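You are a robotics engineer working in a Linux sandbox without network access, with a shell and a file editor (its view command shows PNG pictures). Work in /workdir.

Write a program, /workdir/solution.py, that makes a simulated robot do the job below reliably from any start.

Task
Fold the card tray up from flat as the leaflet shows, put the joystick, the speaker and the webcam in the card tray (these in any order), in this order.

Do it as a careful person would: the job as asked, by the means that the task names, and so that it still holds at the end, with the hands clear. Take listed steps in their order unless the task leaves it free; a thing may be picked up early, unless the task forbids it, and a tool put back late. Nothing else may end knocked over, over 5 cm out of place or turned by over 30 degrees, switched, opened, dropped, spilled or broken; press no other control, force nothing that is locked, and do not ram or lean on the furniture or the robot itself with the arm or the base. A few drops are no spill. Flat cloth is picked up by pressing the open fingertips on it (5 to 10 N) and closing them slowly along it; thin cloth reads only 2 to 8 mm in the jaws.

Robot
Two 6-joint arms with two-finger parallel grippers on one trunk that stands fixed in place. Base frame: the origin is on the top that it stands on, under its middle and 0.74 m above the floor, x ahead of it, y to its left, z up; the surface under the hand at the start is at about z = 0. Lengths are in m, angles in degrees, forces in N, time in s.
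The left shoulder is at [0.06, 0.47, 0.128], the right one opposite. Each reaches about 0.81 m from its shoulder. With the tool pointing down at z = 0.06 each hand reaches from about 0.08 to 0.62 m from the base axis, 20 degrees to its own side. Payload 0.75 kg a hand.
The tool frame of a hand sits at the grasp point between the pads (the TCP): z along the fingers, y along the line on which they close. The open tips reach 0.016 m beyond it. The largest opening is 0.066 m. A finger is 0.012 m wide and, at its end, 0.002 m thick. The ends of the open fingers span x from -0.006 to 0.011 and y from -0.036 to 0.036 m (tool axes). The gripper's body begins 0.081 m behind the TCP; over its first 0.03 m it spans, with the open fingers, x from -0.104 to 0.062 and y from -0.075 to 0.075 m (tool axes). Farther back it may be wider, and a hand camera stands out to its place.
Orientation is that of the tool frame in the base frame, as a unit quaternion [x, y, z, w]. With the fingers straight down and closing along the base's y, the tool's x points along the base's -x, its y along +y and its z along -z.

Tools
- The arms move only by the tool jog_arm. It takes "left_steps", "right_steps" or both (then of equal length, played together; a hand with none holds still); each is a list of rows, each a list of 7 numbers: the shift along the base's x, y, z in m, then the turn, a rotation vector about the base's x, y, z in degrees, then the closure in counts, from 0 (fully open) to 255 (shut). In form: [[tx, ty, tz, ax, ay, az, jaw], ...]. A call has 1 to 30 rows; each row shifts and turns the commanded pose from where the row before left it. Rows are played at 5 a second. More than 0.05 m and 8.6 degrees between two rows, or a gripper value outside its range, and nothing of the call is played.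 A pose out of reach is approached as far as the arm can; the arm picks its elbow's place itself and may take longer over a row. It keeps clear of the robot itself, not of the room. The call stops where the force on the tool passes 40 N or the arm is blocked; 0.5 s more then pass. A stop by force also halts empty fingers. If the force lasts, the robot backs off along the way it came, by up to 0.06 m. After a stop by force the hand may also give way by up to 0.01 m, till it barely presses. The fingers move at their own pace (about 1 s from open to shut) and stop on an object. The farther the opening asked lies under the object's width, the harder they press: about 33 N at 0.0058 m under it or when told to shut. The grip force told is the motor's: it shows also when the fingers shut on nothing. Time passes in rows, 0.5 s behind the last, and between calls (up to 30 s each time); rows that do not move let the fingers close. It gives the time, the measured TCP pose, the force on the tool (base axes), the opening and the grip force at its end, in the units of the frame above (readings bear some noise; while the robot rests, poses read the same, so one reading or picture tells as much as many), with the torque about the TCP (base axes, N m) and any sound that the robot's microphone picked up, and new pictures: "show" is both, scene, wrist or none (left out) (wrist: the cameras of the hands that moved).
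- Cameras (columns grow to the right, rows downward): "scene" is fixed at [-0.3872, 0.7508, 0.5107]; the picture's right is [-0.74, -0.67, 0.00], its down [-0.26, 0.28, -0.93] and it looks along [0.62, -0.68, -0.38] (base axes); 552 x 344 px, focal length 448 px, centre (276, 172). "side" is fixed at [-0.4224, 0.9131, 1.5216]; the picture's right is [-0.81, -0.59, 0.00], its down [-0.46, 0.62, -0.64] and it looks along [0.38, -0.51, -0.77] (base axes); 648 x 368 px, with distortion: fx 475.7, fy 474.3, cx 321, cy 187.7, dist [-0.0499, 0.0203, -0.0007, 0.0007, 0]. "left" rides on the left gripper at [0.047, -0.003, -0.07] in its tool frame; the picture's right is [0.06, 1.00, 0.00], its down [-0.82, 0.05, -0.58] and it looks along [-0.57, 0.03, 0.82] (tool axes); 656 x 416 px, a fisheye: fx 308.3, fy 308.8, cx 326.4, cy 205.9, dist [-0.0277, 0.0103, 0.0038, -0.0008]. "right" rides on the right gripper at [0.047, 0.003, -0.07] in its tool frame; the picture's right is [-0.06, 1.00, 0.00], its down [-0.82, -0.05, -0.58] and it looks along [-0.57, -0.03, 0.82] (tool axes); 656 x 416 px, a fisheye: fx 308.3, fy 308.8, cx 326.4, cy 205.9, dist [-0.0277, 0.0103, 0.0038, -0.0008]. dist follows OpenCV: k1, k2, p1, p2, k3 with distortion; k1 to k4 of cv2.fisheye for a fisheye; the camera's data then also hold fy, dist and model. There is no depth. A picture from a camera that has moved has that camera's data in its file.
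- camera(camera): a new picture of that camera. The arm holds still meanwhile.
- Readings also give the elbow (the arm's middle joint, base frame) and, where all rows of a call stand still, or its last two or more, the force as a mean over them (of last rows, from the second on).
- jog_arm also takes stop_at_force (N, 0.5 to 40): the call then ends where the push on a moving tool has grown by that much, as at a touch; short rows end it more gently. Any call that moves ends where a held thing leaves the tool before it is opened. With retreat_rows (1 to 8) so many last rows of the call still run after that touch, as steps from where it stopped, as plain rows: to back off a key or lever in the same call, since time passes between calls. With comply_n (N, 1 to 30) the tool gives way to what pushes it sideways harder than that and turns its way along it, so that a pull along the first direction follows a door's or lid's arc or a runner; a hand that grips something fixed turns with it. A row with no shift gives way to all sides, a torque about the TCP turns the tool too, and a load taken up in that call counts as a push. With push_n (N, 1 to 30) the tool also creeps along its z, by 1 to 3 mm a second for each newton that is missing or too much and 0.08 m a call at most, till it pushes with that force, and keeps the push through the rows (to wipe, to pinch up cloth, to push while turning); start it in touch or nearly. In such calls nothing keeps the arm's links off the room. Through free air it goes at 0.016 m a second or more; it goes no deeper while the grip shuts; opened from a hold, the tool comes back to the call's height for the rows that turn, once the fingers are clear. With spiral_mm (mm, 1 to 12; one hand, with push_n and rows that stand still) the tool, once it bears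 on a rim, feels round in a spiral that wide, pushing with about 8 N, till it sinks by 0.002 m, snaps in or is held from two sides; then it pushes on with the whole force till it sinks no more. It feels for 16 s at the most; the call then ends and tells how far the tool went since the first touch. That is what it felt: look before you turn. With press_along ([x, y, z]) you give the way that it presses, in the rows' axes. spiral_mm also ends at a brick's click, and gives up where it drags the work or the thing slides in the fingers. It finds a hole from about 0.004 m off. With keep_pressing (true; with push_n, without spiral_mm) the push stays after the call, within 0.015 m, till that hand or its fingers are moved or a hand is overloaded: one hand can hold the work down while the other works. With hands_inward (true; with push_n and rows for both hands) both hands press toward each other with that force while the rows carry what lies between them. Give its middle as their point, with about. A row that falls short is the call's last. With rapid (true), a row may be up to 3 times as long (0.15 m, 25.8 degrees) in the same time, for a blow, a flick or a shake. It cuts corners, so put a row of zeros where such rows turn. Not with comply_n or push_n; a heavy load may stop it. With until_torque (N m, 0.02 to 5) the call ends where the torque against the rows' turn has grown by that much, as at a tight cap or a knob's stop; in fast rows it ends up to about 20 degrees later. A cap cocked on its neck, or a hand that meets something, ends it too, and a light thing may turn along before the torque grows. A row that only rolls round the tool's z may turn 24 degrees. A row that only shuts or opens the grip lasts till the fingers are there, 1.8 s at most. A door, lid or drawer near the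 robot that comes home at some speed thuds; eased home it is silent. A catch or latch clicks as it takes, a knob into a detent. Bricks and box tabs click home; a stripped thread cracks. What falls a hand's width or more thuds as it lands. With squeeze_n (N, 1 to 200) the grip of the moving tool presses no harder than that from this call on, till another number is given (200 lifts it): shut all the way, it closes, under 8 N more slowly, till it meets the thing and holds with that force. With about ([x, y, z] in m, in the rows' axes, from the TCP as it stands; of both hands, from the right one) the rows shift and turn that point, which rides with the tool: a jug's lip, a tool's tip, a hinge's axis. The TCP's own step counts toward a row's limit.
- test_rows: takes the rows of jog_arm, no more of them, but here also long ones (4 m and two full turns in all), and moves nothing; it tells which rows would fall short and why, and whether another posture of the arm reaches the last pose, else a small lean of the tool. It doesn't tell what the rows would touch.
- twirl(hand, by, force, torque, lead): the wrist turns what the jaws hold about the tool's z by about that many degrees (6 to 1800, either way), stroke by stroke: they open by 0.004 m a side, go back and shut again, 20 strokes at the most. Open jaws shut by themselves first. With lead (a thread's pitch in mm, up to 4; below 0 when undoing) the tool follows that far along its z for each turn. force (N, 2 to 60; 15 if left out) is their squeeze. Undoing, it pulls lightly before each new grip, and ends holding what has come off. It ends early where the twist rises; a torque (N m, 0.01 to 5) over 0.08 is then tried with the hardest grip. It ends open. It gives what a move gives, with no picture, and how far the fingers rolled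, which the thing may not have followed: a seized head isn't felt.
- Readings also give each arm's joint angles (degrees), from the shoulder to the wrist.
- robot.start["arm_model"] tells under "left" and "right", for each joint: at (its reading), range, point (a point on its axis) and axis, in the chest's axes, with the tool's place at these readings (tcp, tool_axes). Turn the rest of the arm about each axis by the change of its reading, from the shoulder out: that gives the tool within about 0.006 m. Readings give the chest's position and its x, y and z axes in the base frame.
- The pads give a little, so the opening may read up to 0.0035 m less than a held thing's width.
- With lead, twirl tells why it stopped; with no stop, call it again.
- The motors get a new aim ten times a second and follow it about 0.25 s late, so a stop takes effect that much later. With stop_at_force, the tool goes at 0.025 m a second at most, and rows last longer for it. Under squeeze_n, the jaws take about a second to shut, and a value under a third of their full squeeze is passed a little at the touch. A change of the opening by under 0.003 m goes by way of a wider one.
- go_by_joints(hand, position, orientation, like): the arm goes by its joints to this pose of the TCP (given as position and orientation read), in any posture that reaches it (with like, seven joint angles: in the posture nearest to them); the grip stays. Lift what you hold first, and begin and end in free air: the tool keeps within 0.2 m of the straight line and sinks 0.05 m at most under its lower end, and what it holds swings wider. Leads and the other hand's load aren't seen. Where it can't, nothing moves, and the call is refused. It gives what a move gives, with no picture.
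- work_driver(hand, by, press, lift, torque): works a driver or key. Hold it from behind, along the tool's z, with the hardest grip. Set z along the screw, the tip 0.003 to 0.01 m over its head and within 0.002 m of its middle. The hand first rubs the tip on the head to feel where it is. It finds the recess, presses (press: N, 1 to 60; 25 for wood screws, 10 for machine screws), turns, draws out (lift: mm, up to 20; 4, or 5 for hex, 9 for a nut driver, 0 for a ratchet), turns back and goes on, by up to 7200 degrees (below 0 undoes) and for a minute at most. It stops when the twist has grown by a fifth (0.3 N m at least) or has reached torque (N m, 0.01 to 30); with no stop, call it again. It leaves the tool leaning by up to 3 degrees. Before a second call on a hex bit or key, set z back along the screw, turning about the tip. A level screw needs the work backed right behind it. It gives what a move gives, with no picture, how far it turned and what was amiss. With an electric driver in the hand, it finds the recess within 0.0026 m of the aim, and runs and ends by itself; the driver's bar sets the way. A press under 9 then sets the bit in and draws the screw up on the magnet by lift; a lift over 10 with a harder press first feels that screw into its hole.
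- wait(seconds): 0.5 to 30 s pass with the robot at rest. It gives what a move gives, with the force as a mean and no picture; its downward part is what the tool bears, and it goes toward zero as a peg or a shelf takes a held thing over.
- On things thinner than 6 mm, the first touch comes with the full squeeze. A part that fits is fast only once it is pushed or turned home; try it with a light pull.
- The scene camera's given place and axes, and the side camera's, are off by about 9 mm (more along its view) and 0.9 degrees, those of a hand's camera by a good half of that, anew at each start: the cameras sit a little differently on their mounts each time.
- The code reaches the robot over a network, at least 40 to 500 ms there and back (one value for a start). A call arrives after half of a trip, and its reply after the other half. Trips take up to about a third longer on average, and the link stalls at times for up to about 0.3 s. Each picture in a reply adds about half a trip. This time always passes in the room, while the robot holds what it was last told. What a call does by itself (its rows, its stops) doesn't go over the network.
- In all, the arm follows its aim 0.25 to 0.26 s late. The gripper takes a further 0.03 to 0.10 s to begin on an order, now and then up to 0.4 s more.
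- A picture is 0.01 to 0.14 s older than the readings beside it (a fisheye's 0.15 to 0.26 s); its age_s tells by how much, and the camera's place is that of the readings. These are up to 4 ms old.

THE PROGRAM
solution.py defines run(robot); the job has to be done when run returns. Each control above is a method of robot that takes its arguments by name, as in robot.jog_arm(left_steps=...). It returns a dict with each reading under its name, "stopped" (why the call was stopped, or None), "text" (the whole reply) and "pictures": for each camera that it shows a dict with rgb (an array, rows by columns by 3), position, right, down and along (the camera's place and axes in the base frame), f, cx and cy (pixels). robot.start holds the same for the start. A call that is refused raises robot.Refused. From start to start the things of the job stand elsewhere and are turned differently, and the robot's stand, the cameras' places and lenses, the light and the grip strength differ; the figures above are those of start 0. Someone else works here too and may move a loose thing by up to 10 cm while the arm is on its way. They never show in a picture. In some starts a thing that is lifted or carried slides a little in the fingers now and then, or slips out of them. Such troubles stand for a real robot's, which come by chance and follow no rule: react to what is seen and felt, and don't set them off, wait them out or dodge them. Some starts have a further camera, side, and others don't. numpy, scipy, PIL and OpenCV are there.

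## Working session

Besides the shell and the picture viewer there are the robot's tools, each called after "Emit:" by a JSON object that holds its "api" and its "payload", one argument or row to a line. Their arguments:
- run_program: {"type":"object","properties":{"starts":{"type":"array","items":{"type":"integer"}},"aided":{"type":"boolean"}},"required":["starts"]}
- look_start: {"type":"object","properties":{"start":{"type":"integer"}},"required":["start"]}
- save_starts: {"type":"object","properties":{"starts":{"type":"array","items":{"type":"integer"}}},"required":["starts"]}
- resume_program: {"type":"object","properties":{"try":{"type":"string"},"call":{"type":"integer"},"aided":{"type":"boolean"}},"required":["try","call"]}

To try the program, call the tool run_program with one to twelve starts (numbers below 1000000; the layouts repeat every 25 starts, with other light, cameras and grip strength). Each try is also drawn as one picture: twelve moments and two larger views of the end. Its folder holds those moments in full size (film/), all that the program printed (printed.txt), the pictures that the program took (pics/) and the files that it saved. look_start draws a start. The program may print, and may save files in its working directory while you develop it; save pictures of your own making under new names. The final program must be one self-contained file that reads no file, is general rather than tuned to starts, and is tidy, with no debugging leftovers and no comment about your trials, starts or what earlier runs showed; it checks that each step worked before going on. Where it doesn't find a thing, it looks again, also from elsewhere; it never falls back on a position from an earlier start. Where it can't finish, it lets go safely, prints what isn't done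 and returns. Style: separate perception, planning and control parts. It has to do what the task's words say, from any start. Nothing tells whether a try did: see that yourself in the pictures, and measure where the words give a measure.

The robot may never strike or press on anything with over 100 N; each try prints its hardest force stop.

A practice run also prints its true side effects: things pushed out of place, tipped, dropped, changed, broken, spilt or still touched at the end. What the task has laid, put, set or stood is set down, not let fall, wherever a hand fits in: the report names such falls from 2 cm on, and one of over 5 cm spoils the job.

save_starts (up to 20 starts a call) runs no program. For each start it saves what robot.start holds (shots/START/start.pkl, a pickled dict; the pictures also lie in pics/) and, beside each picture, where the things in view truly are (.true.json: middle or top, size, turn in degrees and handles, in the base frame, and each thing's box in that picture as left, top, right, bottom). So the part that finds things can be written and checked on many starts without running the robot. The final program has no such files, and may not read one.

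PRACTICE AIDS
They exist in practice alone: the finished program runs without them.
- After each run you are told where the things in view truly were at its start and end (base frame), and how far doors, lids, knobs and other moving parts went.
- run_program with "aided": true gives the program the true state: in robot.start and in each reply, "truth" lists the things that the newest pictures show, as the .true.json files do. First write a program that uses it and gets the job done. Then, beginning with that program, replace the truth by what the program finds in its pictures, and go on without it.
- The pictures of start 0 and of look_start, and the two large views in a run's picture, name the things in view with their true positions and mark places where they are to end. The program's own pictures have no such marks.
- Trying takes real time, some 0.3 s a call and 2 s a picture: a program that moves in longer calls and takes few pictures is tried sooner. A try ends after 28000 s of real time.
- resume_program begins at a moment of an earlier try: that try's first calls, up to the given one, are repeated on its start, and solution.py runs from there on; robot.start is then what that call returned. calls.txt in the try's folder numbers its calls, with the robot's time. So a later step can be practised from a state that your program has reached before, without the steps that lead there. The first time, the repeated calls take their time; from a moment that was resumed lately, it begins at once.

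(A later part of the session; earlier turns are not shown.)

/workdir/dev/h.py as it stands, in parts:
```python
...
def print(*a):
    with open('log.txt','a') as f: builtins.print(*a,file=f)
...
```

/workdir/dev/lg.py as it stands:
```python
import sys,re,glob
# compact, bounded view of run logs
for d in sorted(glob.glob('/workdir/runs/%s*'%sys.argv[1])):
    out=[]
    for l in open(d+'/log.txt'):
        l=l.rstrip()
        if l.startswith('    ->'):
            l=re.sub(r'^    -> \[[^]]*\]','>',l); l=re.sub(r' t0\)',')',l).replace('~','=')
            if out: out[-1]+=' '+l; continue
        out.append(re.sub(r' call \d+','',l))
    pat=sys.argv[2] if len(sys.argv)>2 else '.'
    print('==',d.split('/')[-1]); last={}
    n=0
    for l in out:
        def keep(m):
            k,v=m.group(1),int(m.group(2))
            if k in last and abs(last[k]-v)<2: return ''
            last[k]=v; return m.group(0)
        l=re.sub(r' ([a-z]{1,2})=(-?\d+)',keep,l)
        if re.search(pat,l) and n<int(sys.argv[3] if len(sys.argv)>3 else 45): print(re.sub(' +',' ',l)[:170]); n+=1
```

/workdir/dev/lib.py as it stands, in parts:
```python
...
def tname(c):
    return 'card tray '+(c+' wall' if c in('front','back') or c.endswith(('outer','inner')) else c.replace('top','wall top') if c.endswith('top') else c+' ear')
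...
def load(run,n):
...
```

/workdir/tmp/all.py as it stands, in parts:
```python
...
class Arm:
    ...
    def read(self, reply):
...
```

```bash
cd /workdir && for r in 028 029 030 031 032 033 034 035 036 037 038; do python3 dev/lg.py $r 'raise_flap|fold_ears|stand_flap' 40 2>/dev/null | cut -c1-130; done | grep -v '^$' | awk '/^==/{h=$0;next}{if(h){print h;h=""};print}' | head -150
```

```text
== 034_start12
195 fold_ears left 0 v35 > (211 66 1 y-5) f=80 b=69 lf=86 lb=82
275 fold_ears right 0 v43 > (172 79 1 y2) b=69 rf=84 rb=81
344 raise_flap right 0 v49 > (166 85 1 y4) b=91 rb=81 ri=8
367 stand_flap right 0 v52 > (166 85 1 y4) f=79 b=81 rf=84 ro=46 rt=4 ri=11
481 raise_flap left 0 v67 > (172 87 1 y6) f=88 lb=82 rf=86 li=10
== 036_start0
197 fold_ears left 0 v39 > (207 133 1 y-8) f=78 b=75 lf=85 lb=82
266 fold_ears right 0 v48
fold_ears right: stopped in row 19 (left hand): the force on the tool passed its limit at 42 N (the readings are from after the st
288 fold_ears right 1 v51
fold_ears right: stopped in row 20 (left hand): the force on the tool passed its limit at 40 N (the readings are from after the st
352 fold_ears right 2 v60 > (201 174 1 y-5) b=73 rb=84
386 raise_flap right 0 v65 > (201 141 1 y-3) f=80 b=75 ri=8
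409 stand_flap right 0 v68 > (200 142 1 y-3) ro=45 rt=3 ri=12
991 fold_ears right 3 v144 > (194 153 1 y-2) f=84 rf=88 rt=39 ri=50
== 036_start12
188 fold_ears left 0 v35 > (208 59 1 y-2) f=76 b=72 lf=83 lb=83
228 fold_ears right 0 v38 > (208 60 1 y-2) f=74 b=70 rf=82 rb=81
278 raise_flap right 0 v43 > (197 94 1 y1) f=82 b=73 ri=6
303 stand_flap right 0 v46 > (197 95 1 y1) ro=43 rt=10 ri=10
== 036_start22
284 fold_ears left 0 v45 > (160 71 1 y-4) f=75 b=77 lf=84 lb=83
335 fold_ears right 0 v50 > (162 72 1 y-4) f=73 b=70 rf=81 rb=82
386 raise_flap right 0 v55 > (154 99 1 y-2) f=79 b=76 ri=8
410 stand_flap right 0 v58 > (154 101 1 y-2) ro=45 rt=5 ri=12
== 036_start7
231 fold_ears left 0 v45 > (170 99 1 y-6) f=76 b=71 lf=82 lb=81
297 fold_ears right 0 v54 > (181 114 1 y-4) f=73 rf=83 rb=80
344 raise_flap right 0 v59 > (152 144 1 y-1) f=79 b=76
367 raise_flap right 1 v62 > (152 152 1 y-1) f=84 b=78
390 raise_flap right 2 v65 > (153 156 1 y-1) f=88 ri=11
422 stand_flap right 0 v70 > (153 142 1 y-1) f=85 ro=46 ri=14
== 037_start0
172 fold_ears left 0 v33
fold_ears left: stopped in row 21 (left hand): the force on the tool passed its limit at 40 N (the readings are from after the sto
208 fold_ears left 1 v36 > (216 99 1 y-4) b=76 lb=84
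231 fold_ears right 0 v39
fold_ears right: stopped in row 20 (left hand): the force on the tool passed its limit at 44 N (the readings are from after the st
267 fold_ears right 1 v42 > (212 135 1 y-10) b=75 rb=80
290 raise_flap right 0 v45 > (213 138 1 y-10) f=86 b=79 ri=9
312 stand_flap right 0 v48 > (213 139 1 y-10) f=84 ro=45 rt=3 ri=14
== 037_start12
193 fold_ears left 0 v33 > (227 57 1 y-1) f=80 b=75 lf=83 lb=80
248 fold_ears right 0 v38
303 raise_flap right 0 v43 > (204 81 1 y4) f=80 b=92 ri=8
328 stand_flap right 0 v46 > (203 83 1 y4) b=86
356 stand_flap right 1 v49 > (202 85 1 y4)
383 stand_flap right 2 v52 > (201 87 1 y4)
410 stand_flap right 3 v55 > (199 89 1 y4)
437 stand_flap right 4 v58 > (199 90 1 y4)
465 stand_flap right 5 v61 > (198 92 1 y3)
492 stand_flap right 6 v64 > (198 93 1 y4)
519 stand_flap right 7 v67 > (197 95 1 y3)
== 037_start22
236 fold_ears left 0 v37
fold_ears left: stopped in row 16 (right hand): the force on the tool passed its limit at 40 N (the readings are from after the st
261 fold_ears left 1 v40 > (166 91 1 y0) f=80 b=74 lf=84 lb=80 rf=-13
301 fold_ears right 0 v43
fold_ears right: stopped in row 19 (left hand): the force on the tool passed its limit at 43 N (the readings are from after the st
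355 fold_ears right 1 v48 > (170 79 1 y0) b=73 rb=84
396 raise_flap right 0 v53 > (164 104 1 y1) f=82 lf=82
422 raise_flap right 1 v56 > (171 112 1 y-1) f=85
446 raise_flap right 2 v59 > (176 118 1 y-3) f=89 ri=8
472 stand_flap right 0 v62 > (175 118 1 y-3) f=85 b=84 ro=47 rt=3 ri=12
575 raise_flap left 0 v72 > (180 114 1 y-2) b=92 lf=84 lb=95
601 raise_flap left 1 v75 > (178 108 1 y-3) lb=80
626 raise_flap left 2 v78
652 stand_flap left 0 v81
== 037_start7
174 fold_ears left 0 v33
fold_ears left: stopped in row 19 (right hand): the force on the tool passed its limit at 40 N (the readings are from after the st
221 fold_ears left 1 v38 > (183 106 1 y-1) b=75 lb=84
243 fold_ears right 0 v41
fold_ears right: stopped in row 19 (left hand): the force on the tool passed its limit at 40 N (the readings are from after the st
278 fold_ears right 1 v46
fold_ears right: stopped in row 19 (left hand): the force on the tool passed its limit at 40 N (the readings are from after the st
327 fold_ears right 2 v51 > (181 119 1 y3) b=74 rb=85
364 raise_flap right 0 v56 > (156 143 1 y1) f=79
387 raise_flap right 1 v59 > (164 149 1 y-2) f=82 ri=7
409 stand_flap right 0 v62 > (163 150 1 y-2) ro=45 rt=6 ri=12
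== 038_start0
205 raise_flap right 0 v39 > (225 114 1 y0) ri=18
230 raise_flap left 0 v42 > (226 115 1 y0) li=18
253 fold_ears left 0 v45 > (226 114 1 y0) f=79 b=72 lf=84 lb=82
304 fold_ears right 0 v50 > (201 104 1 y1) f=74 b=76 rf=83 rb=83
341 stand_flap right 0 v53 > (201 105 1 y1) ro=43 ri=20
435 stand_flap left 0 v63
== 038_start11
211 raise_flap right 0 v41 > (117 134 1 y1) ri=19
235 raise_flap left 0 v44 > (118 135 1 y1) li=19
272 fold_ears left 0 v49 > (157 102 1 y-1) f=77 b=72 lf=84 lb=82
309 fold_ears right 0 v52
fold_ears right: stopped in row 20 (left hand): the force on the tool passed its limit at 40 N (the readings are from after the st
359 fold_ears right 1 v57 > (164 108 1 y0) b=74 lb=79 rb=84
396 stand_flap right 0 v62 > (164 131 1 y0) b=84 ro=43
500 stand_flap left 0 v74
== 038_start12
238 raise_flap right 0 v41 > (222 78 1 y1) ri=18
264 raise_flap left 0 v44 > (222 79 1 y1) li=20
290 fold_ears left 0 v47 > (224 77 1 y0) f=81 b=72 lf=82 lb=82
346 fold_ears right 0 v52
fold_ears right: stopped in row 21 (right hand): the force on the tool passed its limit at 40 N (the readings are from after the s
384 fold_ears right 1 v55 > (195 113 1 y-3) b=72 lb=80 rb=82
409 stand_flap right 0 v58 > (195 114 1 y-3) ro=43
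576 stand_flap left 0 v75
stand_flap left: left hand out of reach, approached as far as the arm can: row 5 (row 5: the arm would meet the robot's body; shor
601 stand_flap left 1 v78
stand_flap left: left hand out of reach, approached as far as the arm can: row 5 (row 5: the arm would meet the robot's body; shor
626 stand_flap left 2 v81
stand_flap left: left hand out of reach, approached as far as the arm can: row 5 (row 5: the arm would meet the robot's body; shor
650 stand_flap left 3 v84
stand_flap left: left hand out of reach, approached as far as the arm can: row 5 (row 5: the arm would meet the robot's body; shor
== 038_start7
184 raise_flap right 0 v37 > (121 130 1 y1) ri=21
207 raise_flap left 0 v40 > (121 130 1 y1) li=19
260 fold_ears left 0 v47 > (157 99 1 y1) f=74 b=71 lf=82 lb=80
312 fold_ears right 0 v52
364 fold_ears right 1 v57 > (179 165 1 y1) lf=65 lb=76 rb=88
402 fold_ears left 1 v62 > (185 107 1 y0) lf=86 rf=68 rb=84
437 stand_flap right 0 v67 > (182 129 1 y0)
462 stand_flap right 1 v70 > (181 131 1 y0)
488 stand_flap right 2 v73 > (181 132 1 y0)
513 stand_flap right 3 v76 > (180 134 1 y0)
```

```bash
cd /workdir && cat > tmp/c1.py <<'E'
exec(open('/workdir/dev/lib.py').read())
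import re
for d in sorted(glob.glob('/workdir/runs/03[89]*')):
    run=d.split('/')[-1]
    for l in open(d+'/log.txt'):
        m=re.match(r'\d+ fold_ears (\w+) (\d) call \d+ v(\d+)',l)
        if m:
            end=m.group(1); T=pickle.load(open(d+'/v%03d.pkl'%int(m.group(3)),'rb'))['truth']; A=lambda c:T.get(tname(c),{}).get('now',0.)
            o,t,i=(A(end+' '+p) for p in('outer','top','inner')); r=np.radians
            h=1.5+46.9*np.sin(r(o))+4.7*np.sin(r(o+t))+4.1*np.tan(r(o+t+i))
            print(run,end,m.group(2),'o %.1f t %.1f i %.1f  flap top %.2f'%(o,t,i,h),'walls %.0f %.0f ears %.0f %.0f'%(A('front'),A('back'),A(end+' front'),A(end+' back')))
E
python3 tmp/c1.py; sed -n '/^9[0-9] \|^10[0-9] /p' runs/039_start1/moves.txt | cut -c1-170 | head -20
```

```text
038_start0 left 0 o -0.0 t 1.4 i 18.3  flap top 3.08 walls 88 86 ears -12 -8
038_start0 right 0 o 0.2 t 1.0 i 17.8  flap top 3.17 walls 79 87 ears -12 -8
038_start11 left 0 o 0.2 t 1.3 i 18.9  flap top 3.31 walls 88 86 ears -13 -4
038_start11 right 0 o 0.2 t 0.8 i 18.8  flap top 3.22 walls 77 72 ears -3 -4
038_start11 right 1 o 0.2 t 0.7 i 18.7  flap top 3.20 walls 73 86 ears 83 40
038_start12 left 0 o -0.0 t 1.4 i 19.5  flap top 3.18 walls 88 84 ears -11 -1
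038_start12 right 0 o 0.2 t 0.9 i 17.5  flap top 3.13 walls 81 84 ears -11 -1
038_start12 right 1 o 0.2 t 0.5 i 17.4  flap top 3.06 walls 78 84 ears 84 17
038_start7 left 0 o 0.1 t 1.3 i 18.6  flap top 3.19 walls 88 84 ears -12 -1
038_start7 right 0 o 0.2 t 1.0 i 20.9  flap top 3.43 walls 74 84 ears -9 -1
038_start7 right 1 o 0.4 t 0.1 i 20.6  flap top 3.45 walls 80 84 ears 79 -2
038_start7 left 1 o 0.0 t 0.6 i 18.3  flap top 2.95 walls 81 85 ears 66 76
039_start1 left 0 o 0.2 t 1.3 i 18.9  flap top 3.31 walls 88 85 ears -13 -1
039_start1 left 1 o 0.2 t -0.8 i 15.9  flap top 2.74 walls 87 85 ears -7 1
039_start1 left 2 o 0.2 t -0.8 i 15.9  flap top 2.74 walls 87 85 ears -8 1
039_start1 left 3 o 0.3 t -0.8 i 15.9  flap top 2.83 walls 88 85 ears -8 1
039_start1 left 4 o 0.6 t -0.8 i 16.0  flap top 3.13 walls 86 85 ears -8 1
039_start12 left 0 o -0.0 t 1.4 i 17.5  flap top 3.02 walls 91 87 ears -23 -9
039_start12 right 0 o 0.2 t 0.9 i 15.5  flap top 2.98 walls 85 87 ears -23 -9
039_start15 left 0 o 0.0 t 1.3 i 18.6  flap top 3.09 walls 90 86 ears -20 -8
039_start15 right 0 o -0.1 t 1.1 i 20.4  flap top 3.11 walls 86 87 ears -20 -8
039_start17 left 0 o 0.2 t 1.3 i 17.1  flap top 3.17 walls 88 85 ears -13 -1
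039_start17 right 0 o 0.0 t 0.6 i 18.6  flap top 2.98 walls 83 79 ears -11 -1
90 288 l 1 e [ 0.  2. -1.] F [ 1. -1.  5.] w1.2 g13 (223 68 1 y-1 t0) f=88 b=89 lf~-13 rf=-13 li=19 ri=20
92 293 l 1 e [-0. -1.  0.] F [ 5. -6. -3.] w30.1 g0 (215 69 1 y0 t0) f=88 b=85 lf~-13 rf=-13 li=19 ri=20
94 299 l 1 e [ 1. -1.  2.] F [ 3. -5.  1.] w29.8 g0 (215 69 1 y0 t0) f=88 b~85 lf=-13 rf=-13 li=19 ri=20
95 303 r 4 e [-0. -1.  1.] F [ 2.  4. 19.] w50.2 g0 (215 69 1 y0 t0) f=88 b=85 lf=-13 rf=-13 li=19 ri=20
96 310 l 21 e [ 4. 16. -7.] F [ 4. -6. -3.] w5.2 g0 (231 60 1 y-9 t0) f=95 b=85 lf=-8 rf=-12 li=15 ri=19
98 318 l 9 e [ 1. -2.  6.] F [-1. -0. -4.] w3.8 g0 (252 101 1 y-5 t0) f=87 b=84 lf=-7 rf=-12 li=16 ri=19
99 325 l 21 e [ 1. -1.  6.] F [-5.  5.  1.] w5.6 g0 (252 101 1 y-5 t0) f=87 b=84 lf=-7 rf=-12 li~16 ri=19
101 334 l 9 e [3. 1. 7.] F [-2.  0. -5.] w5.6 g0 (252 101 1 y-5 t0) f=87 b~84 lf=-7 rf=-12 li=16 ri=19
105 345 l 2 e [ 0. -0.  3.] F [-2. -0.  9.] w43.9 g0 (252 101 1 y-5 t0) f=87 b=84 lf=-7 rf~-12 li=16 ri~19
106 349 l 1 e [-1.  1. -1.] F [-1.  0.  6.] w1.0 g27 (250 102 1 y-5 t0) f=87 b=90 lf=-7 rf~-12 li=16 ri~19
109 356 l 1 e [ 1.  1. -0.] F [-1.  1. -1.] w29.9 g0 (216 101 1 y1 t0) f=87 b=85 lf=-7 rf~-12 li=16 ri~19
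```

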